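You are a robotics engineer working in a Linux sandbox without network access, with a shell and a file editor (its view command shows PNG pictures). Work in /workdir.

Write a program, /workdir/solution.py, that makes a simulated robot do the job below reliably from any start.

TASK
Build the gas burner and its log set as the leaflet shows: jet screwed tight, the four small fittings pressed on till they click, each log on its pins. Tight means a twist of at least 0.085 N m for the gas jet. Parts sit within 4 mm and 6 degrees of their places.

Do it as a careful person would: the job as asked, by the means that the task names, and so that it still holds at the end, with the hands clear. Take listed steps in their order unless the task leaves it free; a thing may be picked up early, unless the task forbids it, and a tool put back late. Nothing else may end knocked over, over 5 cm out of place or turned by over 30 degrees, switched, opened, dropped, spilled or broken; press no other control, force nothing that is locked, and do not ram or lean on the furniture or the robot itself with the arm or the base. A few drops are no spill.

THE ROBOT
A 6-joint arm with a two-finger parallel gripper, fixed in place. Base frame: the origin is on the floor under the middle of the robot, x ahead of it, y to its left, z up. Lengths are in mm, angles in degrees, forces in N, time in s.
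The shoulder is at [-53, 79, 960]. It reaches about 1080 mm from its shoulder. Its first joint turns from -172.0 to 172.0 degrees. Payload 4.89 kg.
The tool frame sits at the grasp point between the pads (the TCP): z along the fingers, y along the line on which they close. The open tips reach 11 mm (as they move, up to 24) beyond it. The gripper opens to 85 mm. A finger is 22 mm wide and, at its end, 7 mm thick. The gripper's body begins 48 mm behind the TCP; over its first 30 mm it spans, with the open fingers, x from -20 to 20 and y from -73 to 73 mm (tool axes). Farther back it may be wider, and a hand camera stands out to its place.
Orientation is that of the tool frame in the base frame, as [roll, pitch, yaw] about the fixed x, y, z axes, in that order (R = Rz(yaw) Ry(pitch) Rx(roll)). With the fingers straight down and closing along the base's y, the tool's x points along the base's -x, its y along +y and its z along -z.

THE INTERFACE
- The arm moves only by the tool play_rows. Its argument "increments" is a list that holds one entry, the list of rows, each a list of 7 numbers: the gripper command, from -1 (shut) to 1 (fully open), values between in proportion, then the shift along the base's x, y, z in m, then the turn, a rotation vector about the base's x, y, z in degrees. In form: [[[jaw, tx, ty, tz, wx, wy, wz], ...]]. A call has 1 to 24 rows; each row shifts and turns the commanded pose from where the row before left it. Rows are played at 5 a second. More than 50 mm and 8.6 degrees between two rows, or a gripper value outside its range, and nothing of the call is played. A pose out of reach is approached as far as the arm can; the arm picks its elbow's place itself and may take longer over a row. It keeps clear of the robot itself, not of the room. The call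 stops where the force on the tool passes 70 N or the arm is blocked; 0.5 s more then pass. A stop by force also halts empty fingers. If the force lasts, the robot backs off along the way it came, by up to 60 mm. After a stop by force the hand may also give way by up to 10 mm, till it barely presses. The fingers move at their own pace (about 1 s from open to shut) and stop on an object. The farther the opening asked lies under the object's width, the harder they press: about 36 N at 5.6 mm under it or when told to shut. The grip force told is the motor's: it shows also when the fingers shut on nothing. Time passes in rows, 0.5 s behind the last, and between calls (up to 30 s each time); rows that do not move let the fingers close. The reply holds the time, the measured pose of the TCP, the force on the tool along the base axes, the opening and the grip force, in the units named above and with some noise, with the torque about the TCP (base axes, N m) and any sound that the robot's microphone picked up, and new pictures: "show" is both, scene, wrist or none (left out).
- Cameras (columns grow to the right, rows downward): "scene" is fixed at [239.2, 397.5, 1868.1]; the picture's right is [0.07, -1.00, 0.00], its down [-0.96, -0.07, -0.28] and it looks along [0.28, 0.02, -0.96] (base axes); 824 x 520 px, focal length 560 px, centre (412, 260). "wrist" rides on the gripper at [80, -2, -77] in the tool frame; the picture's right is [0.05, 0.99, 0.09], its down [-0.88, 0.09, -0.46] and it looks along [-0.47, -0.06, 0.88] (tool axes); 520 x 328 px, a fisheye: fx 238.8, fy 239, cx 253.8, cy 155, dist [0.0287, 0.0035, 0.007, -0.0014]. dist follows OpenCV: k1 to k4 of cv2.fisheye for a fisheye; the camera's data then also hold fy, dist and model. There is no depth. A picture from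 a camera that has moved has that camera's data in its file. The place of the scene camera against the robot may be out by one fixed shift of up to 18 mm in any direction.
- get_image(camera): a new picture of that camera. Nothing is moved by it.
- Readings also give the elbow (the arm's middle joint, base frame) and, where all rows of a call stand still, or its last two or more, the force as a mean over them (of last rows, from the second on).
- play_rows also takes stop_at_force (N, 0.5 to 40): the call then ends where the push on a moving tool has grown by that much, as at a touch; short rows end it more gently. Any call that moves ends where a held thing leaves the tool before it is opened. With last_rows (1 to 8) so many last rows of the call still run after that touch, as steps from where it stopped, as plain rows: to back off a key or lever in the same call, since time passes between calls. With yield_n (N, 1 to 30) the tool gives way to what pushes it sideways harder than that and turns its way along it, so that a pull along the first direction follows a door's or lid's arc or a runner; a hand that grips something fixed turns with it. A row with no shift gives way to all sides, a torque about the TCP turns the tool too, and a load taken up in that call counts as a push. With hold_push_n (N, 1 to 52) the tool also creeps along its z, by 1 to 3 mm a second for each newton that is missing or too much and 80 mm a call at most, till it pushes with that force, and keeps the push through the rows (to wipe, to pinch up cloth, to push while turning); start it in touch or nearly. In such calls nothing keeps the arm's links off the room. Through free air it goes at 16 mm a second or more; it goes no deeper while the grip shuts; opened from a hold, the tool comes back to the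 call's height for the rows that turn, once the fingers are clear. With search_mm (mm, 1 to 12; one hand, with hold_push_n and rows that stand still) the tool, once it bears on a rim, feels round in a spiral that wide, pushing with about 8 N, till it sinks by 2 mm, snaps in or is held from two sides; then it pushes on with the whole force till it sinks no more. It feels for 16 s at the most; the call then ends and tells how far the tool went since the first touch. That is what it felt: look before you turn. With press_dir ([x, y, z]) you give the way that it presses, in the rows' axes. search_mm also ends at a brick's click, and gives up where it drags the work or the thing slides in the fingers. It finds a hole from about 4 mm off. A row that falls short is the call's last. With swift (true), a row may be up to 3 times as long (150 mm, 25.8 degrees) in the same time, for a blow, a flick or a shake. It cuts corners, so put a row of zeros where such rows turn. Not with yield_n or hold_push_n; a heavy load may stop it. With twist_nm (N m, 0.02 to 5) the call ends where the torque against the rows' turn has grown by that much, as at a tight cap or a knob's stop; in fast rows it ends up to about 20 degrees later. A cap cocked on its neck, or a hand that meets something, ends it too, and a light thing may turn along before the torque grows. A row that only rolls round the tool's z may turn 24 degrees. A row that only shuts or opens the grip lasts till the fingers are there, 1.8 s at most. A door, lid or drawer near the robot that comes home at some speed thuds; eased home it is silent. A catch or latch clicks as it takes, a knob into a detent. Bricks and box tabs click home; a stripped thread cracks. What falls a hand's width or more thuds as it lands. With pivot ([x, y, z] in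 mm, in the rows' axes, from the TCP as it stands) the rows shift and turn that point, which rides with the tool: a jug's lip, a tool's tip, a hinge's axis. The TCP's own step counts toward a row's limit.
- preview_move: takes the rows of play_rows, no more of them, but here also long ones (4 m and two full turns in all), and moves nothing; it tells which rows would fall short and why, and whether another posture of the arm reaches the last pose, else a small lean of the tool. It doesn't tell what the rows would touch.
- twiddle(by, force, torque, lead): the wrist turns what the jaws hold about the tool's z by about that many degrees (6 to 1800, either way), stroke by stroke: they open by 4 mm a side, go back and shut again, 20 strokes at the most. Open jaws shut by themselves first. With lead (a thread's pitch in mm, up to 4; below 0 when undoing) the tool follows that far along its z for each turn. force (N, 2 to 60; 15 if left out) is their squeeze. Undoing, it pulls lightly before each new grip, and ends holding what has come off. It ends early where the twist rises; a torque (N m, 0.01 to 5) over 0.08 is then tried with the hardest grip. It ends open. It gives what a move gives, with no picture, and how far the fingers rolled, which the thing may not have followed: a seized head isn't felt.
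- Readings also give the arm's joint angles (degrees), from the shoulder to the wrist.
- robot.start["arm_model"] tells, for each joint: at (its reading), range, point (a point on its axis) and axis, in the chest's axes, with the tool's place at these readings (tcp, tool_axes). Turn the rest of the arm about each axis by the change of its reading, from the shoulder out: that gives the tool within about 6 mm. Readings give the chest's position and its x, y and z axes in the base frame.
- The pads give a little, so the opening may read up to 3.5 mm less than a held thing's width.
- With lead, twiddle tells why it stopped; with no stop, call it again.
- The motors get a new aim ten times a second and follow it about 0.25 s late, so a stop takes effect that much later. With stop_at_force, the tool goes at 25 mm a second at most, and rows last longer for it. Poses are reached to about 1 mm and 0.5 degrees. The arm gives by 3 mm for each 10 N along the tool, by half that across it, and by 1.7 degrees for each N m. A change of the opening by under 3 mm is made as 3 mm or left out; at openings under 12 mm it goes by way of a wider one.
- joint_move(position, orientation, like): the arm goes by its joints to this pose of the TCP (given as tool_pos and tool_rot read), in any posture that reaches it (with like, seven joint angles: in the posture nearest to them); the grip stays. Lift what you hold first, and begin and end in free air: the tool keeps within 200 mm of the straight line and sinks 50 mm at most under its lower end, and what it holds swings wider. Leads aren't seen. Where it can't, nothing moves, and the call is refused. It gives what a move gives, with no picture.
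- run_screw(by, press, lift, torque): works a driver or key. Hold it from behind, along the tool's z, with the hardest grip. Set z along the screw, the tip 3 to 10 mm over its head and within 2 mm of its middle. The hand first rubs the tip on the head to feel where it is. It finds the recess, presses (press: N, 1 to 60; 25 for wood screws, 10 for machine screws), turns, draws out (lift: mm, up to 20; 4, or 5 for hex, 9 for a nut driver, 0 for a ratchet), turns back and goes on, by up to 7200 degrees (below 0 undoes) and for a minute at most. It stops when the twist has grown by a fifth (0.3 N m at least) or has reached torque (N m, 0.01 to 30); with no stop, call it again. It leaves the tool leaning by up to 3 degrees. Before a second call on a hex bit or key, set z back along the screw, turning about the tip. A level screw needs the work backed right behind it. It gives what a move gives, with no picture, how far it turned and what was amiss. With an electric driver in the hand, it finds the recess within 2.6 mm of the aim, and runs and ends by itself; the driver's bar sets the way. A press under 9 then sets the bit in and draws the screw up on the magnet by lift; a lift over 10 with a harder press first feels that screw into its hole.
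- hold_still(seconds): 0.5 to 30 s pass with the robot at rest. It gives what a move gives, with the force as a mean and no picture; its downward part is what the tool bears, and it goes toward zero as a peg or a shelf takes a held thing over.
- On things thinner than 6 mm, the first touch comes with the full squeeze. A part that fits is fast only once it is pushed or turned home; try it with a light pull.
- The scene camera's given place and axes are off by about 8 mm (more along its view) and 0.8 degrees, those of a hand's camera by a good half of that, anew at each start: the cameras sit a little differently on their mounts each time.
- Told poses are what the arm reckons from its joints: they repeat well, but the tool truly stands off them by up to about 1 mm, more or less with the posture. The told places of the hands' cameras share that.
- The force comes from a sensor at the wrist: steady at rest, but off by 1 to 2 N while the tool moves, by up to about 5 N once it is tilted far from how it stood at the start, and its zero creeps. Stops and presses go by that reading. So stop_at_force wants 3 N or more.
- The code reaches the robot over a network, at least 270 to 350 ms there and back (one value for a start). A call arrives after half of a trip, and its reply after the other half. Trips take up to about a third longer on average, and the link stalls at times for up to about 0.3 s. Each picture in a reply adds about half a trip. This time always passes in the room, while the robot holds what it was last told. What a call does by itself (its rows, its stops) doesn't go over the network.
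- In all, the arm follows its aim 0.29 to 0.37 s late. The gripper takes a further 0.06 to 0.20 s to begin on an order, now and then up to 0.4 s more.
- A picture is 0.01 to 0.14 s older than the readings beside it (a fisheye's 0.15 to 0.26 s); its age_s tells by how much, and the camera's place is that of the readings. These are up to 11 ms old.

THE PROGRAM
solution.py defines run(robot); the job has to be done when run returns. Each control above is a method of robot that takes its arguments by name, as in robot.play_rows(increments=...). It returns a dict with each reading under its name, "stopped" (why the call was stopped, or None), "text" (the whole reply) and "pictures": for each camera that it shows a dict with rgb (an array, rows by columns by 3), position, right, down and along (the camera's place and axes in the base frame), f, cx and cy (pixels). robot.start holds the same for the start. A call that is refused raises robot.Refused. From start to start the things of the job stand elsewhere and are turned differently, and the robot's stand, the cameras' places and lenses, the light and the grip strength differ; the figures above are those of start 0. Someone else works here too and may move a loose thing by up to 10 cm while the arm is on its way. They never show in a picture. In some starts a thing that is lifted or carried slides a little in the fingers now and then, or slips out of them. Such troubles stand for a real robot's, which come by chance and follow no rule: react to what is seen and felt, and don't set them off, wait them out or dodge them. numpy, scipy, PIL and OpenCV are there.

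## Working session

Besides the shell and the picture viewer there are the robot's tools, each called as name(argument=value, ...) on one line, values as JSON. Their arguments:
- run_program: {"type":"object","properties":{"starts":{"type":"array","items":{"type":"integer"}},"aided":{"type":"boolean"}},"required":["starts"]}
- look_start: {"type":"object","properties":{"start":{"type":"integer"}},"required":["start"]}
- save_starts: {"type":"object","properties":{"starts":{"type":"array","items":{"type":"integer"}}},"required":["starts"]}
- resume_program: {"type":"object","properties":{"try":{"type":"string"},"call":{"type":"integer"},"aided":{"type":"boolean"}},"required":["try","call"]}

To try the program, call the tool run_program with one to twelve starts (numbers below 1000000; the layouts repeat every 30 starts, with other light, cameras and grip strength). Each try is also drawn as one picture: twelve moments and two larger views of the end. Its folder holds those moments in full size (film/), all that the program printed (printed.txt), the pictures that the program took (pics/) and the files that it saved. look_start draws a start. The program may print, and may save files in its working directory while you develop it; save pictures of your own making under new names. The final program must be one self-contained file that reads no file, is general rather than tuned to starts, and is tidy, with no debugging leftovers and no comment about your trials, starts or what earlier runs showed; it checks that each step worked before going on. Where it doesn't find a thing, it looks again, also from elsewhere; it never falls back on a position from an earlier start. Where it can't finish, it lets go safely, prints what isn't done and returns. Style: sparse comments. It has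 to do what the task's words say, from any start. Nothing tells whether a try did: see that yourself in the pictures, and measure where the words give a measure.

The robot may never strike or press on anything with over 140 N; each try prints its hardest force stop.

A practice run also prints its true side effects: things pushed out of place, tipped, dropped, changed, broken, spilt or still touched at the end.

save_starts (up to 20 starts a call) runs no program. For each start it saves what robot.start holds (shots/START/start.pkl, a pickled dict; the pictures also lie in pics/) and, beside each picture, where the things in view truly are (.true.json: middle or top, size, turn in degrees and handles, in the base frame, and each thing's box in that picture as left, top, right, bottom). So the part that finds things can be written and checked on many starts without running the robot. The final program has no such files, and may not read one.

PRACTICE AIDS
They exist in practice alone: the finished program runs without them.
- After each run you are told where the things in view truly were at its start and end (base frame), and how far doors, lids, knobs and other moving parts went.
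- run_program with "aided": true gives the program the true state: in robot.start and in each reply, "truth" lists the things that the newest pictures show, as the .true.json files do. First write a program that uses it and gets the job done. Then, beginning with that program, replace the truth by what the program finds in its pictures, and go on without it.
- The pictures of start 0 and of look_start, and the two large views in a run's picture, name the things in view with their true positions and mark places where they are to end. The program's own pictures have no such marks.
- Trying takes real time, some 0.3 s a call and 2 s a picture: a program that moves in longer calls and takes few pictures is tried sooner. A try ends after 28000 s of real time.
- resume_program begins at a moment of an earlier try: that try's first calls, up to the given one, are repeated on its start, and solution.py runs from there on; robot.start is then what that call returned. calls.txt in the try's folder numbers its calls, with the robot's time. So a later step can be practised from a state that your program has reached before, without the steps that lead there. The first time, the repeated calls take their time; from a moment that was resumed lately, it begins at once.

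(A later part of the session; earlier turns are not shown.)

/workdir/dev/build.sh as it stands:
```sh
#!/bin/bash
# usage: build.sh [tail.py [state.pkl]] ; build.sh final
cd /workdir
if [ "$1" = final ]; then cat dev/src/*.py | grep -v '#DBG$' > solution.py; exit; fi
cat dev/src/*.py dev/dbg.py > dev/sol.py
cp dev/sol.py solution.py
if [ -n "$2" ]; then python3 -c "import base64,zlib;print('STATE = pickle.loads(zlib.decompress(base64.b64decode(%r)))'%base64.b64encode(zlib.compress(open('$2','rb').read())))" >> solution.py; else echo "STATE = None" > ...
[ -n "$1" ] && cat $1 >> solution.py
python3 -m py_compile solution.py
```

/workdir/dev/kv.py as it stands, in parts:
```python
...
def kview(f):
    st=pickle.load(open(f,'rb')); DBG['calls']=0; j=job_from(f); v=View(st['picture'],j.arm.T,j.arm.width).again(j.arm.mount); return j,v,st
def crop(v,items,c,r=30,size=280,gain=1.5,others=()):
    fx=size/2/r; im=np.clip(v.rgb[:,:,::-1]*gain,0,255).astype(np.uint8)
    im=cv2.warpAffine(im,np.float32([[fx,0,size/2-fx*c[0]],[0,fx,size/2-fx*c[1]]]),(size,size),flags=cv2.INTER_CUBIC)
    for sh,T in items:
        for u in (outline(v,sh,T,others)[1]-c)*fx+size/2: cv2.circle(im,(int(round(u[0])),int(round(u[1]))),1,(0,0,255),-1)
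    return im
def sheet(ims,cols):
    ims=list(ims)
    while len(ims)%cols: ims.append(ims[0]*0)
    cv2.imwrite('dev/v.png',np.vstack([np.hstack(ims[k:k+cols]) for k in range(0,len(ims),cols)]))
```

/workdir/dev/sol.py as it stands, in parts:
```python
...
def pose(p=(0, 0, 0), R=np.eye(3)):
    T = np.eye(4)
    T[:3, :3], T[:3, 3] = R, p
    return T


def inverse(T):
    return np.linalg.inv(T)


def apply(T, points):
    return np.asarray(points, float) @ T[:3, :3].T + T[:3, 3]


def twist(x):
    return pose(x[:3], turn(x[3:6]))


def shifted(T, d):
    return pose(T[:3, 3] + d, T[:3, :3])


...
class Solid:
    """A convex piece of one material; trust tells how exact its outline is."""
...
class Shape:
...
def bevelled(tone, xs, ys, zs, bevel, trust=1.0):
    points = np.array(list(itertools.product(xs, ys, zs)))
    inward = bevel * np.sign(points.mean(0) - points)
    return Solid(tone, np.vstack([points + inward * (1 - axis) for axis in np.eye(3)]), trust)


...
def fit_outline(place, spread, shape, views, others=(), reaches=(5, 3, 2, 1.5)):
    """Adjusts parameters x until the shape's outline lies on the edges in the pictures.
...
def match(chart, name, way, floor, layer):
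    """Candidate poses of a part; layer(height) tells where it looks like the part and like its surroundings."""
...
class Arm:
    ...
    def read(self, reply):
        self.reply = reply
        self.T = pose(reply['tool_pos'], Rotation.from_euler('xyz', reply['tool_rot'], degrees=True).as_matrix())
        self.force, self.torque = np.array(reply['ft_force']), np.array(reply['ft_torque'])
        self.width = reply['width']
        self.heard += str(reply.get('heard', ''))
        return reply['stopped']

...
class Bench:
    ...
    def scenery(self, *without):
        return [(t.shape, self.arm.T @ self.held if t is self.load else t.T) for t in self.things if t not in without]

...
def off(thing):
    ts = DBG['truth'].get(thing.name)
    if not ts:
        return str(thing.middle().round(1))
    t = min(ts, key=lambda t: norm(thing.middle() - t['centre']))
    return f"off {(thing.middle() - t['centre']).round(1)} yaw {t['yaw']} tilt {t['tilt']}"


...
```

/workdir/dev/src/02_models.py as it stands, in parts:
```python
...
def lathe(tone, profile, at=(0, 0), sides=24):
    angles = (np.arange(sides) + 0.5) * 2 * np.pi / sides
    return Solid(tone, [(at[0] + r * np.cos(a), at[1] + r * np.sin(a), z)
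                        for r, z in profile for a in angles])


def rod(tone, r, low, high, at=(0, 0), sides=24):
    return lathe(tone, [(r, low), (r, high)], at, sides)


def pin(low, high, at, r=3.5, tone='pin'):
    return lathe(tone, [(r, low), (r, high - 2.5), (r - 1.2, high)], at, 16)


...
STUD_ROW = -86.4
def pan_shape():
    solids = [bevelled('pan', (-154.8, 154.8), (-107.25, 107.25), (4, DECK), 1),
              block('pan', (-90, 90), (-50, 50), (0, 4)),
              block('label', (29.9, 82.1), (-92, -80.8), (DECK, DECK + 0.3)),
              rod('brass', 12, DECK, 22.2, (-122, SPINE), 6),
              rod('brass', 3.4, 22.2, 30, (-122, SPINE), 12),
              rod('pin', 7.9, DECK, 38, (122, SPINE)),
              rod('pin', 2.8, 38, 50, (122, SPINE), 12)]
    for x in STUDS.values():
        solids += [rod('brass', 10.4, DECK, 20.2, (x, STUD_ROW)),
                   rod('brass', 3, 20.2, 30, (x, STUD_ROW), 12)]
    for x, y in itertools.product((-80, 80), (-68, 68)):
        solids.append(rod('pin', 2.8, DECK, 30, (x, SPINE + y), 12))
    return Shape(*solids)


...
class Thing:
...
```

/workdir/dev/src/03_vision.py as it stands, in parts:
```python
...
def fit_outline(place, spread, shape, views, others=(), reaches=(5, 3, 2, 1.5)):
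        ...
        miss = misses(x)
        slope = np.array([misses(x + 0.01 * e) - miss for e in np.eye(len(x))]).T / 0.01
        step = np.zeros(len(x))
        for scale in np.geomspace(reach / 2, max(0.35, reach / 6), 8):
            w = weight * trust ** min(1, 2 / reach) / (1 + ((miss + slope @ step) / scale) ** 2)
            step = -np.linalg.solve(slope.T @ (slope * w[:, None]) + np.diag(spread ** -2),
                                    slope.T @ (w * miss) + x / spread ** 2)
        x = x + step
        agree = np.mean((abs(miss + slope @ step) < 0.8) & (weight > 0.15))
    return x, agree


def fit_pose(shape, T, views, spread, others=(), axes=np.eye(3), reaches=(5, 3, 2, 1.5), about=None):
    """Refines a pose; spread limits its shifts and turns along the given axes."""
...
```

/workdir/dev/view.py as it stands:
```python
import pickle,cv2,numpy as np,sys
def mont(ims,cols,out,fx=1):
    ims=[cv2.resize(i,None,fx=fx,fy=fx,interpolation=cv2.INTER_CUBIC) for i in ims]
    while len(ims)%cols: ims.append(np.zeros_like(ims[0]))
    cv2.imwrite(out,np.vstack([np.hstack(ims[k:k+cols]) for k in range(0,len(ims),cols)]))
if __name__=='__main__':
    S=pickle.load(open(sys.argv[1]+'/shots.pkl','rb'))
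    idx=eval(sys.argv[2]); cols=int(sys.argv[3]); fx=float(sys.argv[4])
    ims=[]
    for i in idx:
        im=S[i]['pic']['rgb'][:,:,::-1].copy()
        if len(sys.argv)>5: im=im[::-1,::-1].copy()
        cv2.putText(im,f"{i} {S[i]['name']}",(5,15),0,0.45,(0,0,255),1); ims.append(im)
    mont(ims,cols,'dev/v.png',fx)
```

```bash
cd /workdir; cat dev/dbg.py dev/offl.py dev/kv.py dev/mj.py dev/data.py dev/dv.py dev/t_find.py dev/t_plan.py
```

```text
# ---------------------------------------------------------------- development only
import pickle, base64, time, zlib
np.set_printoptions(precision=2, suppress=True, linewidth=200)
DBG = dict(truth={}, calls=0, t=0, n=0, log=[], t0=time.process_time())


def note(*a):
    print(f"[{DBG['calls']} {DBG['t']:.0f}s cpu{time.process_time() - DBG['t0']:.0f}]", *[f'{x:.2f}' if isinstance(x, (float, np.floating)) else x for x in a], flush=True)


def off(thing):
    ts = DBG['truth'].get(thing.name)
    if not ts:
        return str(thing.middle().round(1))
    t = min(ts, key=lambda t: norm(thing.middle() - t['centre']))
    return f"off {(thing.middle() - t['centre']).round(1)} yaw {t['yaw']} tilt {t['tilt']}"


class Spy:
    def __init__(self, robot):
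        self._r, self.Refused, self.start = robot, robot.Refused, robot.start
        self._eat(robot.start)

    def _eat(self, r):
        fresh = {}
        for t in r.get('truth', []):
            if 'centre' in t:
                fresh.setdefault(t['name'], []).append(t)
        for n, ts in fresh.items():
            old = [o for o in DBG['truth'].get(n, []) if n in ('birch log', 'grate bar') and all(norm(np.array(o['centre']) - t['centre']) > 20 for t in ts)]
            DBG['truth'][n] = ts + old[:1]
        DBG['t'] = r.get('time_s', DBG['t'])

    def __getattr__(self, name):
        def call(**k):
            r = getattr(self._r, name)(**k)
            DBG['calls'] += 1
            self._eat(r)
            if r.get('pictures', {}).get('wrist'): DBG['picture'] = r['pictures']['wrist']
            extra = {x: r[x] for x in r if not x.startswith('stopped in') and x not in ('stopped', 'text', 'time_s', 'tool_pos', 'tool_rot', 'ft_force', 'ft_torque', 'width', 'gripper_force', 'joint angles', 'elbow', 'pictures', 'truth', 'chest position', 'chest axes', 'mean force', "joints allow a turn about the tool's z of")}
            if name != 'get_image' and (r.get('stopped') or extra or name != 'play_rows'):
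                note('   >', name, (r.get('stopped') or '')[:150].replace('the force on the tool changed by as much as was asked; the commanded pose now lies on the row', 'TOUCH').split("'s line")[0], extra, r['ft_force'], r['width'])
            DBG['log'].append((DBG['calls'], name, k, {x: r[x] for x in r if x != 'pictures'}))
            return r
        return call


def draw(view, items, name, fx=2, crop=None):
    im = cv2.resize(view.rgb[:, :, ::-1], None, fx=fx, fy=fx, interpolation=cv2.INTER_CUBIC)
    for k, (shape, T) in enumerate(items):
        _, uv, _, _ = outline(view, shape, T, [i for j, i in enumerate(items) if j != k])
        for u in (uv + 0.5) * fx - 0.5:
            cv2.circle(im, (int(round(u[0] * 4)), int(round(u[1] * 4))), 2, ((0, 0, 255), (0, 255, 0), (255, 0, 255))[min(k, 2)], -1, cv2.LINE_AA, 2)
    cv2.imwrite(f"d{DBG['calls']:04d}_{name.replace(' ', '_')}.jpg", im, [cv2.IMWRITE_JPEG_QUALITY, 92])


def keep(job, tag):
    if 'picture' not in DBG: return
    pickle.dump(dict(state(job), picture=DBG['picture']), open(f"k{DBG['calls']:04d}_{tag}.pkl", 'wb'))


def snapshot(job, tag=''):
    pickle.dump(state(job), open(f"s{DBG['calls']:04d}.pkl", 'wb'))
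    pickle.dump(DBG['log'], open('log.pkl', 'wb'))
    note('snapshot', tag)


def state(job):
    ix = lambda t: None if t is None else job.things.index(t)
    return dict(things=[(t.name, t.T) for t in job.things], mounted=[ix(t) for t in job.mounted], load=ix(job.load), held=job.held,
             mount=job.arm.mount, opening=job.arm.opening, camera=job.arm.camera, table=job.table.__dict__, palette=job.palette.__dict__, calls=DBG['calls'],
             truth=DBG['truth'], tool=job.arm.T, width=job.arm.width, scene={k: v for k, v in job.robot.start['pictures']['scene'].items() if k != 'rgb'})


def ortho(T):
    if T is None: return None
    U, _, V = np.linalg.svd(T[:3, :3])
    return pose(T[:3, 3], U @ V)


def restore(job, s):
    job.things = [Thing(n, ortho(T)) for n, T in s['things']]
    job.pan, job.mounted = job.things[0], [job.things[i] for i in s['mounted']]
    job.load, job.held = None if s['load'] is None else job.things[s['load']], ortho(s['held'])
    job.arm.mount, job.arm.opening, job.arm.camera = s['mount'], s['opening'], s['camera']
    job.table, job.palette = Table.__new__(Table), Palette.__new__(Palette)
    job.table.__dict__, job.palette.__dict__ = s['table'], s['palette']
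    job.robot.start.setdefault('pictures', {})['scene'] = dict(s['scene'], rgb=np.zeros((8, 8, 3), np.uint8))
    DBG['calls'], DBG['truth'] = DBG['calls'] + s['calls'] + s.get('skew', 0), s['truth']
import sys; sys.path.insert(0,'dev')
from sol import *
import json,glob
class Fake:
    Refused=Exception
    def __init__(s,st):
        T=st['tool']; cam=T@st['camera']
        s.start=dict(tool_pos=T[:3,3],tool_rot=Rotation.from_matrix(T[:3,:3]).as_euler('xyz',degrees=True),ft_force=[0,0,0],ft_torque=[0,0,0],width=st['width'],stopped=None,
          pictures=dict(wrist=dict(rgb=np.zeros((8,8,3),np.uint8),position=cam[:3,3],right=cam[:3,0],down=cam[:3,1],along=cam[:3,2],f=239,cx=0,cy=0)))
def job_from(path,cls=None):
    st=pickle.load(open(path,'rb')); j=(cls or globals().get('Job',Hands))(Fake(st)); restore(j,st); return j
def named(j,n,k=0): return [t for t in j.things if t.name==n][k]
from offl import *
import sol
def quiet(): sol.note=lambda *a:None
def kview(f):
    st=pickle.load(open(f,'rb')); DBG['calls']=0; j=job_from(f); v=View(st['picture'],j.arm.T,j.arm.width).again(j.arm.mount); return j,v,st
def crop(v,items,c,r=30,size=280,gain=1.5,others=()):
    fx=size/2/r; im=np.clip(v.rgb[:,:,::-1]*gain,0,255).astype(np.uint8)
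    im=cv2.warpAffine(im,np.float32([[fx,0,size/2-fx*c[0]],[0,fx,size/2-fx*c[1]]]),(size,size),flags=cv2.INTER_CUBIC)
    for sh,T in items:
        for u in (outline(v,sh,T,others)[1]-c)*fx+size/2: cv2.circle(im,(int(round(u[0])),int(round(u[1]))),1,(0,0,255),-1)
    return im
def sheet(ims,cols):
    ims=list(ims)
    while len(ims)%cols: ims.append(ims[0]*0)
    cv2.imwrite('dev/v.png',np.vstack([np.hstack(ims[k:k+cols]) for k in range(0,len(ims),cols)]))
import sys,glob,cv2; sys.path.insert(0,'dev')
from view import mont
fs=[f for p in sys.argv[3:] for f in sorted(glob.glob(p))]
ims=[]
for f in fs:
    im=cv2.imread(f); cv2.putText(im,f.split('/')[-1],(5,25),0,0.8,(0,0,255),2); ims.append(im)
mont(ims,int(sys.argv[1]),'dev/v.png',float(sys.argv[2]))
import sys; sys.path.insert(0,'dev')
from sol import *
import pickle,glob,os
def truth_things(truth):
    seen={}
    for t in truth:
        if 'centre' in t: seen[(t['name'],)+tuple(np.round(np.array(t['centre'])/8))]=t
    out=[]
    for t in seen.values():
        if any(o['name']==t['name'] and norm(np.array(o['centre'])-t['centre'])<5 for o in out): continue
        out.append(t)
    return out
def to_thing(t):
    n=t['name']; c=np.array(t['centre'],float)
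    if n not in SHAPES: return None
    R=rz(t['yaw']+(90 if n in('grate bar','wooden rest') else 180 if n=='pilot hood' and t['tilt']>60 else 0))
    if t['tilt']>60: R=R@ry(t['tilt'])
    th=Thing(n,pose(c-R@SHAPES[n].middle,R)); th.truth=t
    return th
def load(i):
    d=pickle.load(open(glob.glob(f'runs/0??_start{i}/survey.pkl')[0],'rb'))
    views=[View(*w) for w in d['wrist']]
    tr=truth_things(d['truth'])
    f=f'dev/cache/mount{i}.npy'
    things=[x for x in map(to_thing,tr) if x]
    if os.path.exists(f): mount=np.load(f)
    else:
        sol=[Solid(s.tone,apply(t.T,s.points)) for t in things if t.name in('burner pan','oak log','ash log','birch log','charred log','grate bar') for s in t.shape.solids]
        x,ag=fit_outline(lambda y,v:(v.told@twist(y),np.eye(4)),[4,4,4,.8,.8,.8],Shape(*sol),views,reaches=(7,5,4,3,2,1.5))
        mount=twist(x); os.makedirs('dev/cache',exist_ok=True); np.save(f,mount); print(i,x.round(2),round(ag,2))
    table=[t for t in tr if t['name']=='oak log'][0]['foot_top_z'][0]
    return dict(views=views,things=things,mount=mount,table=table,truth=tr,scene=d['scene'])
def calibrated(i):
    d=load(i)
    for v in d['views']: v.T=v.told@d['mount']
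    return d
if __name__=='__main__':
    for i in range(30):
        d=load(i)
        names=[t['name'] for t in d['truth']]
        if len(names)!=16: print(i,len(names),[n for n in list(SHAPES)+['wooden rest'] if n not in names])
    print([t for t in d['truth'] if t['name'] in('leaflet','wooden rest')])
from data import *
def crop(v,items,c,rx_=70,ry_=70,fx=2.5,gain=1.3,dots=True):
    c=np.int32(np.round(c)); im=np.clip(v.rgb[:,:,::-1]*gain,0,255).astype(np.uint8)
    im=cv2.copyMakeBorder(im,ry_,ry_,rx_,rx_,0)[c[1]:c[1]+2*ry_,c[0]:c[0]+2*rx_]; im=cv2.resize(im,None,fx=fx,fy=fx,interpolation=cv2.INTER_CUBIC)
    for sh,T in items:
        for u in (outline(v,sh,T)[1]-c+(rx_,ry_)+.5)*fx-.5: im[int(np.clip(u[1],0,im.shape[0]-1)),int(np.clip(u[0],0,im.shape[1]-1))]=(0,0,255)
    return im
if __name__=='__main__':
  ims=[]
  o=[]
  for i in range(30):
    d=calibrated(i); b=[t for t in d['things'] if t.name=='burner bar'][0]
    o.append(f"{i}:{b.truth['tilt']},{b.truth['foot_top_z'][1]-d['table']:.0f},{b.truth['centre'][2]-d['table']:.0f}")
    if i in (1,3,8,12,24,10):
        vs=sorted([v for v in d['views'] if v.inside(v.project(apply(b.T,[(-130,0,10),(130,0,10)]))).all() and len(v.shades_at(apply(b.T,[(x,0,10) for x in range(-130,131,20)])))>11],key=lambda v:norm(v.T[:3,3]-b.middle()))
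        for v in (vs+vs)[:2]: ims.append(crop(v,[(b.shape,b.T)],v.project(b.middle()),100,100,1.8))
  print(' '.join(o))
  while len(ims)%4: ims.append(ims[0]*0)
  cv2.imwrite('dev/v.png',np.vstack([np.hstack(ims[k:k+4]) for k in range(0,len(ims),4)]))
from data import *
import time
ORDER=['leaflet','oak log','ash log','burner bar','grate bar','grate bar','birch log','birch log','charred log','igniter button','flame sensor','pilot hood','spark electrode','gas jet','wooden rest']
for i in eval(sys.argv[1]):
    d=calibrated(i); t0=time.time()
    pan=[t for t in d['things'] if t.name=='burner pan'][0]
    pal=Palette(pan.T,d['views']); known=[pan]; table=Table(pan.T,d['views'],pal); o=f'{i}: {np.round(cv2.minAreaRect(table.area)[1])}'
    for n in ORDER:
        t,w=find(n,d['views'],pal,d['table'],table.area,known) if n!='leaflet' else find_leaflet(pan,d['views'],pal,table)
        tr=[x for x in d['things'] if x.name==n]
        if t is None: o+=f' {n[:5]} NONE'; continue
        known.append(t)
        if not tr: o+=f' {n[:5]} {w:.2f}?'; continue
        x=min(tr,key=lambda x:norm(x.middle()-t.middle()))
        e=norm((x.middle()-t.middle())[:2]); ax=2 if n in LIES else 0
        a=angle_between(x.T[:3,ax],t.T[:3,ax]); a=min(a,180-a) if n not in LIES and n not in('burner bar','leaflet') else a
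        o+=f' {n[:5]} {w:.2f}'+(f' [{e:.0f}mm {a:.0f}deg]' if e>2.5 or a>(8 if n in LIES else 2) else '')
    print(o,round(time.time()-t0),flush=True)
from data import *
import time
def seats_for(name,pan,k=0):
    if name in LIES:
        p=(-122,SPINE,22.2) if name=='gas jet' else (STUDS[name],STUD_ROW,20.2)
        return [(pan@pose(p,rz(a)),0) for a in range(0,360,15)]
    s={'burner bar':[(0,SPINE,34,0)],'grate bar':[(-80,SPINE,16,90),(80,SPINE,16,90)],'ash log':[(0,-27.5,71,0)],'oak log':[(0,62.5,71,0)],
       'birch log':[(-79,SPINE,105.2,115),(79,SPINE,105.2,65)],'charred log':[(0,SPINE,105.2,90)]}[name][k]
    return [(pan@pose(s[:3],rz(s[3]+f)),0) for f in ((0,) if name=='burner bar' else (0,180))]
ORDER=['gas jet','burner bar','pilot hood','spark electrode','flame sensor','igniter button','grate bar','grate bar','ash log','oak log','birch log','birch log','charred log']
def world(i):
    f=f'dev/cache/world{i}.pkl'
    if os.path.exists(f):
        table,th=pickle.load(open(f,'rb')); return table,[Thing(n,T) for n,T in th]
    d=calibrated(i); pan=[t for t in d['things'] if t.name=='burner pan'][0]
    pal=Palette(pan.T,d['views']); table=Table(pan.T,d['views'],pal)
    things=[t for t in d['things'] if t.name!='leaflet']+[find_leaflet(pan,d['views'],pal,table)[0]]
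    for t in things:
        if t.name=='burner bar': t.T=pose(t.T[:3,3],rz(t.truth['yaw']))
    pickle.dump((table,[(t.name,t.T) for t in things]),open(f,'wb')); return world(i)
if __name__=='__main__':
  for i in eval(sys.argv[1]):
    table,things=world(i); pan=[t for t in things if t.name=='burner pan'][0]; t0=time.time(); o=f'{i}:'; done=[]
    for n in ORDER:
        t=[x for x in things if x.name==n and x not in done][0]
        G=grasps(t,table.height)
        if n=='gas jet': G=[g for g in G if g.T[2,2]<-0.999]
        r=plan(Room(table,things),t,S:=seats_for(n,pan.T,sum(x.name==n for x in done)),G)
        if r is None:
            G=grasps(t,table.height,(0,10,-10,20,-20,30,-30,38,-38)); room=Room(table,things)
            g=next((g for g in G if tightness(room,[g.T,backed(g.T,25),backed(g.T,60)],g.opening)<np.inf),None)
            o+=f' {n[:5]} FETCH({norm((t.middle()-SHOULDER)[:2]):.0f},{"NONE" if g is None else round(g.cost,1)})'; t.T=S[0][0]
        else:
            g,seat=r; E=seat@inverse(t.T)@g.T
            if n in LIES and n not in('gas jet','igniter button') or g.cost>0: o+=f" {n[:5]} {angle_between(g.T[:3,2],-UP):.0f}{'^' if g.T[2,0]>0 else 'v'}/{angle_between(E[:3,2],-UP):.0f} c{g.cost:.1f}"
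            t.T=seat
        done.append(t)
    print(o,f'{time.time()-t0:.0f}s',flush=True)
```

```bash
cd /workdir; ls runs/027_start0 | head -80; ls runs/027_start0/pics 2>/dev/null | wc -l; tail -40 runs/027_start0/printed.txt | cut -c1-200
```

```text
calls.txt
d0033_last.jpg
d0040_align.jpg
d0042_align.jpg
d0079_check.jpg
d0089_last.jpg
d0095_align.jpg
d0098_align.jpg
d0105_check.jpg
d0110_last.jpg
d0117_align.jpg
d0119_align.jpg
d0121_align.jpg
d0141_check.jpg
d0147_last.jpg
d0154_align.jpg
d0156_align.jpg
d0160_align.jpg
d0182_check.jpg
d0187_last.jpg
d0194_align.jpg
d0197_align.jpg
d0201_align.jpg
d0223_check.jpg
d0228_last.jpg
d0235_align.jpg
d0237_align.jpg
d0240_align.jpg
d0260_check.jpg
d0266_last.jpg
d0275_align.jpg
d0279_align.jpg
d0286_check.jpg
d0292_last.jpg
d0300_align.jpg
d0302_align.jpg
d0310_check.jpg
d0315_last.jpg
d0320_align.jpg
d0323_align.jpg
d0334_align.jpg
d0351_align.jpg
d0355_align.jpg
d0365_align.jpg
d0368_align.jpg
d0385_align.jpg
d0388_align.jpg
d0396_align.jpg
d0399_align.jpg
film.png
k0040_measure.pkl
k0042_measure.pkl
k0095_measure.pkl
k0098_measure.pkl
k0117_measure.pkl
k0119_measure.pkl
k0121_measure.pkl
k0154_measure.pkl
k0156_measure.pkl
k0160_measure.pkl
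k0194_measure.pkl
k0197_measure.pkl
k0201_measure.pkl
k0235_measure.pkl
k0237_measure.pkl
k0240_measure.pkl
k0275_measure.pkl
k0279_measure.pkl
k0300_measure.pkl
k0302_measure.pkl
k0320_measure.pkl
k0323_measure.pkl
k0334_measure.pkl
k0351_measure.pkl
k0355_measure.pkl
k0365_measure.pkl
k0368_measure.pkl
k0385_measure.pkl
k0388_measure.pkl
k0396_measure.pkl
0
[382 829s cpu37] ease 18.17 [-1.  1.  5.] [0.34 0.32 0.05]
[385 831s cpu37] register [ 0.12 -0.13 -0.03] [ 0.   -0.   -0.03] 0.79
[385 831s cpu37] measure [-0.38  0.19 -0.18] [0.17 0.49 0.2 ] 0.23 off [-6.8  8.9  0.6] yaw 128.0 tilt 3
[387 835s cpu37] aligned 4.19 [-0.07 -0.02  0.57] [-0.19  0.04 -0.13]
[388 835s cpu37] register [-0.04  0.13  0.01] [0.   0.   0.04] 0.79
[388 835s cpu37] measure [ 0.37 -0.03 -0.01] [-0.04  0.15 -0.02] 0.24 off [-7.3  8.7  1.1] yaw 128.0 tilt 2
[388 835s cpu37] aligned 0.65 [-0.3   0.13  0.56] [-0.05  0.1  -0.15]
[391 841s cpu37]    > play_rows stopped in row 7: TOUCH {} [-0.3, -0.3, -1.3] 40.00
[391 841s cpu37] ease 20.37 [ 0.1 -0.3  0.4] [ 0.03  0.03 -0.01]
[392 842s cpu37] ease 19.97 [ 0.6 -0.4  3.4] [0.16 0.18 0.01]
[393 844s cpu37] ease 19.27 [ 0.6 -1.5  5.7] [0.31 0.31 0.06]
[396 846s cpu37] register [-0.22 -0.03  0.  ] [ 0.   -0.   -0.02] 0.80
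[396 846s cpu37] measure [ 0.02 -0.3  -0.03] [-0.14  0.08 -0.  ] 0.24 off [-7.4  8.6  0.5] yaw 128.0 tilt 2
[398 850s cpu37] aligned 2.28 [-0.12 -0.11  0.2 ] [ 0.1   0.04 -0.12]
[399 850s cpu37] register [0.3  0.04 0.22] [0.   0.   0.01] 0.79
[399 850s cpu37] measure [-0.01  0.14 -0.06] [-0.01  0.23  0.01] 0.22 off [-7.2  8.5  0.8] yaw 128.0 tilt 2
[399 850s cpu37] aligned 0.32 [-0.3  -0.08  0.03] [ 0.29  0.17 -0.15]
[402 856s cpu37]    > play_rows stopped in row 7: TOUCH {} [-0.1, 0.1, -0.7] 40.00
[402 856s cpu37] ease 19.44 [0.1 0.5 1.2] [-0.04  0.03  0.01]
[403 857s cpu37] ease 18.75 [0.  0.  3.4] [0.1  0.06 0.  ]
[404 859s cpu37] ease 18.25 [-0.1 -0.8  5.7] [0.22 0.16 0.03]
[409 867s cpu38]    > play_rows stopped in row 8: TOUCH {} [-0.3, -0.1, -0.9] 40.00
[409 867s cpu38] ease 19.34 [-0.2  0.1  0.8] [0.04 0.06 0.  ]
[410 868s cpu38] ease 19.14 [ 0.3 -0.5  4.2] [ 0.27  0.19 -0.01]
[411 870s cpu38] ease 18.24 [ 0.1 -1.2  5.4] [0.37 0.23 0.02]
[413 873s cpu38] snapshot 
Traceback (most recent call last):
  File "solution.py", line 1548, in run
    job.mount(place)
    ~~~~~~~~~^^^^^^^
  File "solution.py", line 1433, in mount
    self.lower(place)
    ~~~~~~~~~~^^^^^^^
  File "solution.py", line 1385, in lower
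    raise Trouble(f'the {place.name} does not go onto its place')
<run_path>.Trouble: the ash log does not go onto its place
```

```bash
cd /workdir; python3 dev/mj.py 2 0.8 runs/027_start0/d0315_last.jpg runs/027_start0/d0323_align.jpg runs/027_start0/d0089_last.jpg runs/027_start0/d0098_align.jpg
```

```text
(no output)
```

View /workdir/dev/v.png

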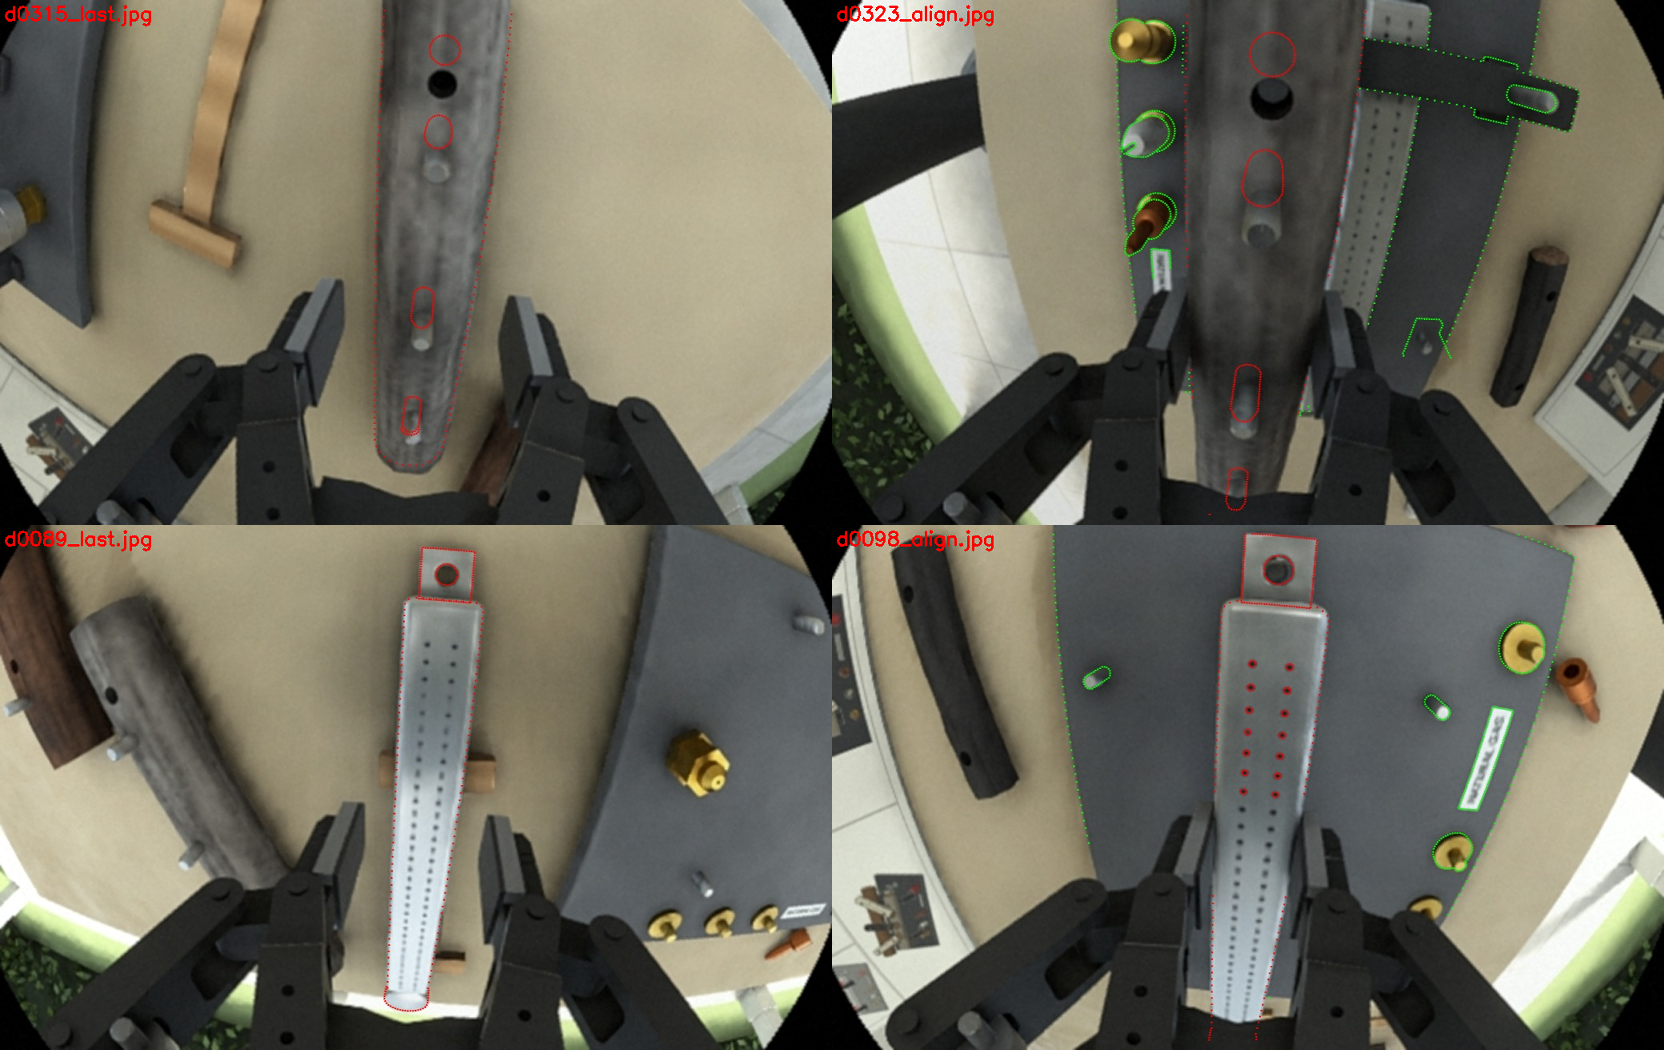

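```bash
cd /workdir; cp -r dev/src dev/bak/2; python3 - <<'E'
import re
def sub(f,a,b):
    s=open(f).read(); assert s.count(a)==1,(f,a,s.count(a)); open(f,'w').write(s.replace(a,b))
sub('dev/src/03_vision.py',"agree = np.mean((abs(miss + slope @ step) < 0.8) & (weight > 0.15))",
 "agree = np.average((abs(miss + slope @ step) * trust ** 0.4 < 0.8) & (weight > 0.15), weights=trust)")
sub('dev/src/02_models.py',"rod('brass', 3, 20.2, 30, (x, STUD_ROW), 12)","pin(20.2, 30, (x, STUD_ROW), 'brass')")
sub('dev/src/02_models.py',"""def pin(low, high, at, r=3.5, tone='pin'):
    return lathe(tone, [(r, low), (r, high - 2.5), (r - 1.2, high)], at, 16)""","""def pin(low, high, at, tone='pin'):
    return lathe(tone, [(3.5, low), (3.5, high - 2.5), (2.3, high)], at, 16)""")
E
cat > dev/ed.py <<'E'
def sub(f,a,b):
    import glob
    f=glob.glob(f'/workdir/dev/src/{f}*')[0] if not f.startswith('dev') else f
    s=open(f).read(); assert s.count(a)==1,(f,a,s.count(a)); open(f,'w').write(s.replace(a,b))
def method(f,name,new):
    """replace a def (method or function) by new text"""
    import glob,re
    f=glob.glob(f'/workdir/dev/src/{f}*')[0]
    L=open(f).read().split('\n')
    ix=[i for i,l in enumerate(L) if re.match(r'\s*def %s\('%name,l)]; assert len(ix)==1,(name,ix)
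    i=ix[0]; ind=len(L[i])-len(L[i].lstrip()); j=i+1
    while j<len(L) and (not L[j].strip() or len(L[j])-len(L[j].lstrip())>ind): j+=1
    while not L[j-1].strip(): j-=1
    open(f,'w').write('\n'.join(L[:i]+(new.strip('\n').split('\n') if new.strip() else [])+L[j+(0 if new.strip() else 1):]))
E
dev/build.sh
cat > dev/t.py <<'E'
from kv import *
ims=[]
for f in sorted(glob.glob('runs/027_start0/k03[2-9]*.pkl'))[::2]+sorted(glob.glob('runs/026_start0/k04*.pkl'))[:3]:
    j,v,st=kview(f); th=j.load; tool=j.arm.T
    o=f[-30:]+' '+th.name
    R=[]
    for d in (-12,-9,-6,-3,0,3,6,9,12):
        T,a=fit_pose(th.shape,tool@shifted(j.held,(d,0,0)),[v],(2,.6,1,.7,2,1),j.scenery(th),tool[:3,:3],(6,4,3,2,1.5),apply(tool,(0,0,16)))
        o+=f' {(inverse(tool)@T)[0,3]-j.held[0,3]:.1f}:{a:.2f}'; R.append((a,T))
    T=max(R,key=lambda r:r[0])[1]
    print(o,off(Thing(th.name,T)))
    ims.append(crop(v,[(th.shape,T)],np.array([260,164]),164,500,1.6))
sheet(ims,4)
E
time python3 dev/t.py
```

```text
s/027_start0/k0320_measure.pkl ash log -9.5:0.71 -9.4:0.70 -8.7:0.42 -5.3:0.21 0.6:0.12 5.9:0.11 6.3:0.11 8.9:0.12 12.5:0.42 off [-0.3  0.1  0.9] yaw 128.0 tilt 0
s/027_start0/k0334_measure.pkl ash log -8.9:0.72 -8.9:0.72 -8.0:0.35 -5.1:0.24 0.9:0.15 6.4:0.14 6.8:0.15 10.1:0.13 12.9:0.39 off [ 0.1 -0.4  0.5] yaw 128.0 tilt 1
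s/027_start0/k0355_measure.pkl ash log -9.9:0.67 -9.8:0.67 -8.3:0.30 -4.4:0.19 0.6:0.14 5.6:0.13 5.9:0.13 9.0:0.12 12.1:0.38 off [0.3 0.  0.2] yaw 128.0 tilt 1
s/027_start0/k0368_measure.pkl ash log -10.0:0.67 -9.9:0.67 -8.9:0.24 -5.2:0.21 -0.2:0.14 5.2:0.13 5.8:0.13 8.9:0.13 12.1:0.37 off [-0.6 -0.3 -0.2] yaw 128.0 tilt 1
s/027_start0/k0388_measure.pkl ash log -9.8:0.69 -9.7:0.69 -8.4:0.30 -4.4:0.19 0.5:0.13 5.0:0.12 6.8:0.10 9.2:0.11 12.1:0.33 off [-0.4  0.1  0.4] yaw 128.0 tilt 2
s/027_start0/k0399_measure.pkl ash log -10.3:0.64 -10.1:0.66 -8.0:0.25 -4.9:0.15 0.8:0.11 4.6:0.10 8.4:0.10 9.0:0.11 11.8:0.32 off [-0.3 -0.1  0.3] yaw 128.0 tilt 2
s/026_start0/k0421_measure.pkl ash log -10.1:0.18 -8.3:0.24 -2.9:0.64 -2.9:0.64 -2.8:0.64 5.8:0.15 5.6:0.15 9.4:0.10 11.5:0.15 off [-0.7 -0.1  0. ] yaw -52.0 tilt 0
s/026_start0/k0425_measure.pkl ash log -13.0:0.10 -7.5:0.26 -5.3:0.29 -0.6:0.64 -0.6:0.64 -0.5:0.64 8.7:0.20 8.1:0.17 11.6:0.13 off [-0.4  0.1  0.7] yaw -52.0 tilt 1
s/026_start0/k0427_measure.pkl ash log -11.7:0.10 -7.1:0.21 -4.4:0.22 -0.4:0.61 -0.4:0.61 -0.4:0.61 8.0:0.17 8.2:0.17 11.8:0.14 off [-0.5  0.   0.1] yaw -52.0 tilt 1
real	0m2.774s
user	0m2.895s
sys	0m0.064s
```

View /workdir/dev/v.png

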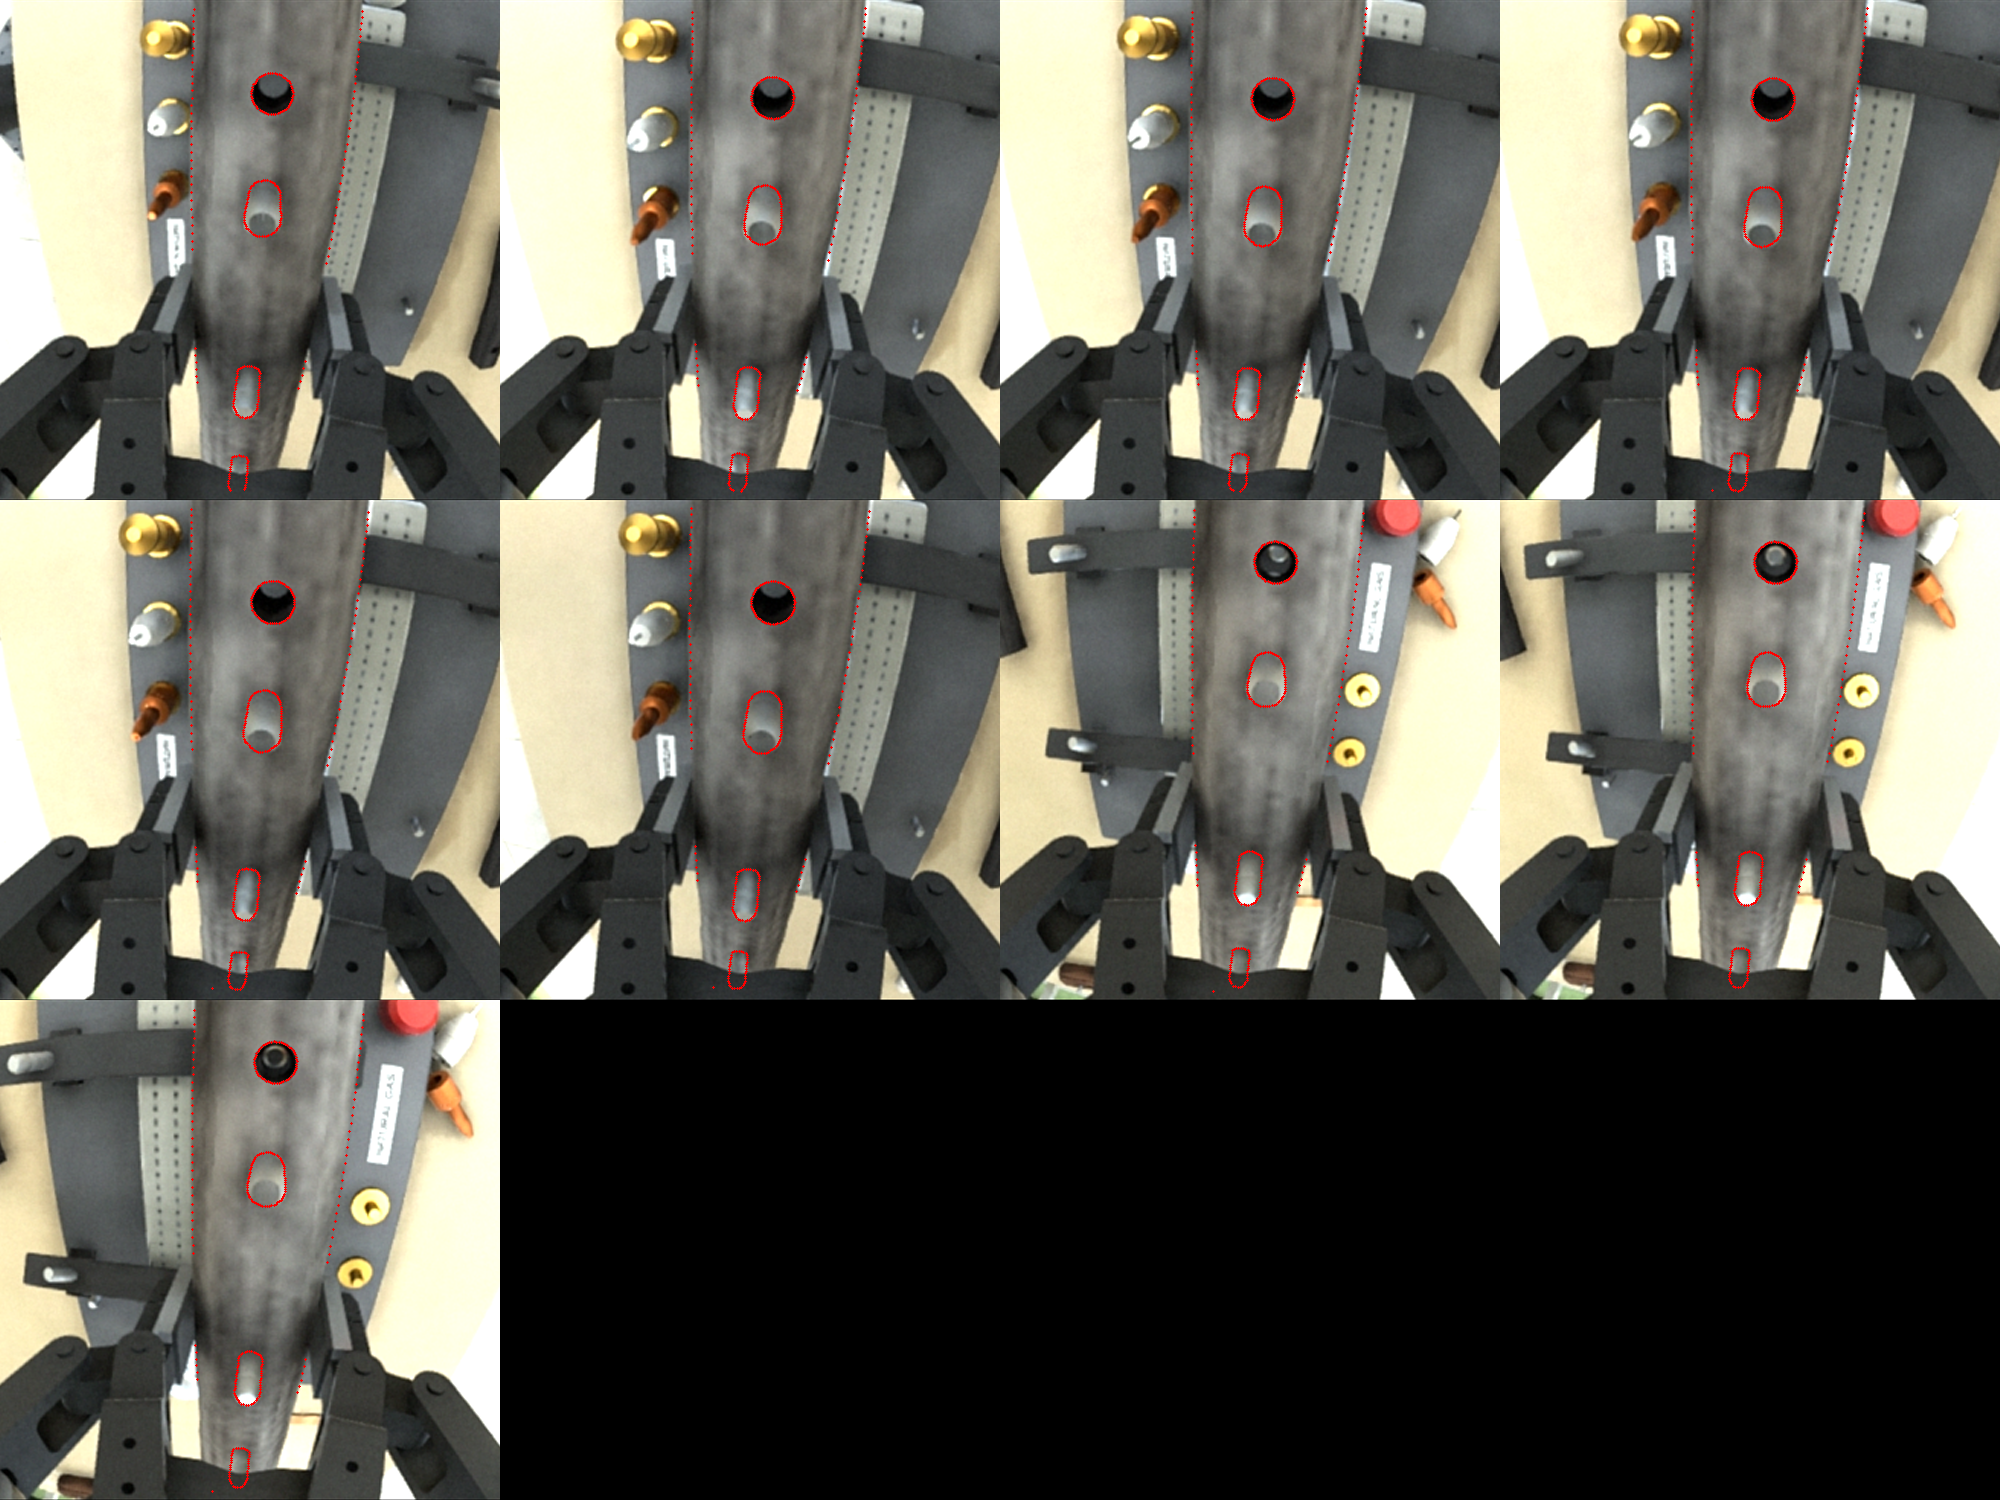

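```bash
cd /workdir; python3 - <<'E'
import sys; sys.path.insert(0,'dev')
from ed import *
method('03','fit_pose','''
def fit_pose(shape, T, views, spread, others=(), axes=np.eye(3), reaches=(5, 3, 2, 1.5), about=None, starts=()):
    """Refines a pose, also from other starts; spread limits its shifts and turns along the given axes."""
    frame = pose(apply(T, shape.middle) if about is None else about, axes)
    best = T, -1.0
    for start in (np.zeros(6), *starts):
        local = twist(start) @ inverse(frame) @ T
        x, agree = fit_outline(lambda y, view: (view.T, frame @ twist(y) @ local),
                               spread, shape, views, others, reaches)
        if agree > best[1] + 0.03:
            best = frame @ twist(x) @ local, agree
    return best
''')
method('02','bar_shape','''
def bar_shape():
    ports = [rod('hole', 0.85, 22.1, 22.25, (x, y), 8) for x in range(-99, 100, 6) for y in (-4.5, 4.5)]
    return Shape(block('shine', (-107.5, 112.5), (-12.3, 12.3), (21.2, 22.2), 0.4),
                 lathe('shine', [(14, 20.6), (10, 22.2)], (-122, 0), trust=0.4),
                 bevelled('steel', (-107.5, 112.9), (-12.7, 12.7), (4.2, 21.8), 1, 0.1),
                 lathe('steel', [(14.5, 0), (14.5, 20.4)], (-122, 0), trust=0.1),
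                 block('pin', (112.9, 130.8), (-8.9, 8.9), (11, 12)),
                 block('steel', (112.9, 130.8), (-8.9, 8.9), (4, 11), 0.1),
                 rod('hole', 3.7, 11.5, 12.1, (122, 0)), *ports)
''')
method('02','block','''
def block(tone, xs, ys, zs, trust=1.0):
    return Solid(tone, list(itertools.product(xs, ys, zs)), trust)
''')
method('02','lathe','''
def lathe(tone, profile, at=(0, 0), sides=24, trust=1.0):
    angles = (np.arange(sides) + 0.5) * 2 * np.pi / sides
    return Solid(tone, [(at[0] + r * np.cos(a), at[1] + r * np.sin(a), z)
                        for r, z in profile for a in angles], trust)
''')
E
dev/build.sh; python3 dev/dv.py
```

```text
0:0,26,15 1:0,26,15 2:7,29,14 3:1,22,9 4:0,26,15 5:2,29,13 6:0,26,15 7:0,26,15 8:0,27,16 9:0,26,15 10:0,26,16 11:0,26,15 12:0,26,15 13:0,26,15 14:6,31,13 15:0,26,15 16:0,26,15 17:0,26,15 18:0,26,15 19:0,26,16 20:0,26,16 21:1,28,14 22:0,26,15 23:0,26,15 24:0,26,15 25:0,26,15 26:2,30,15 27:0,26,15 28:1,22,9 29:0,26,15
```

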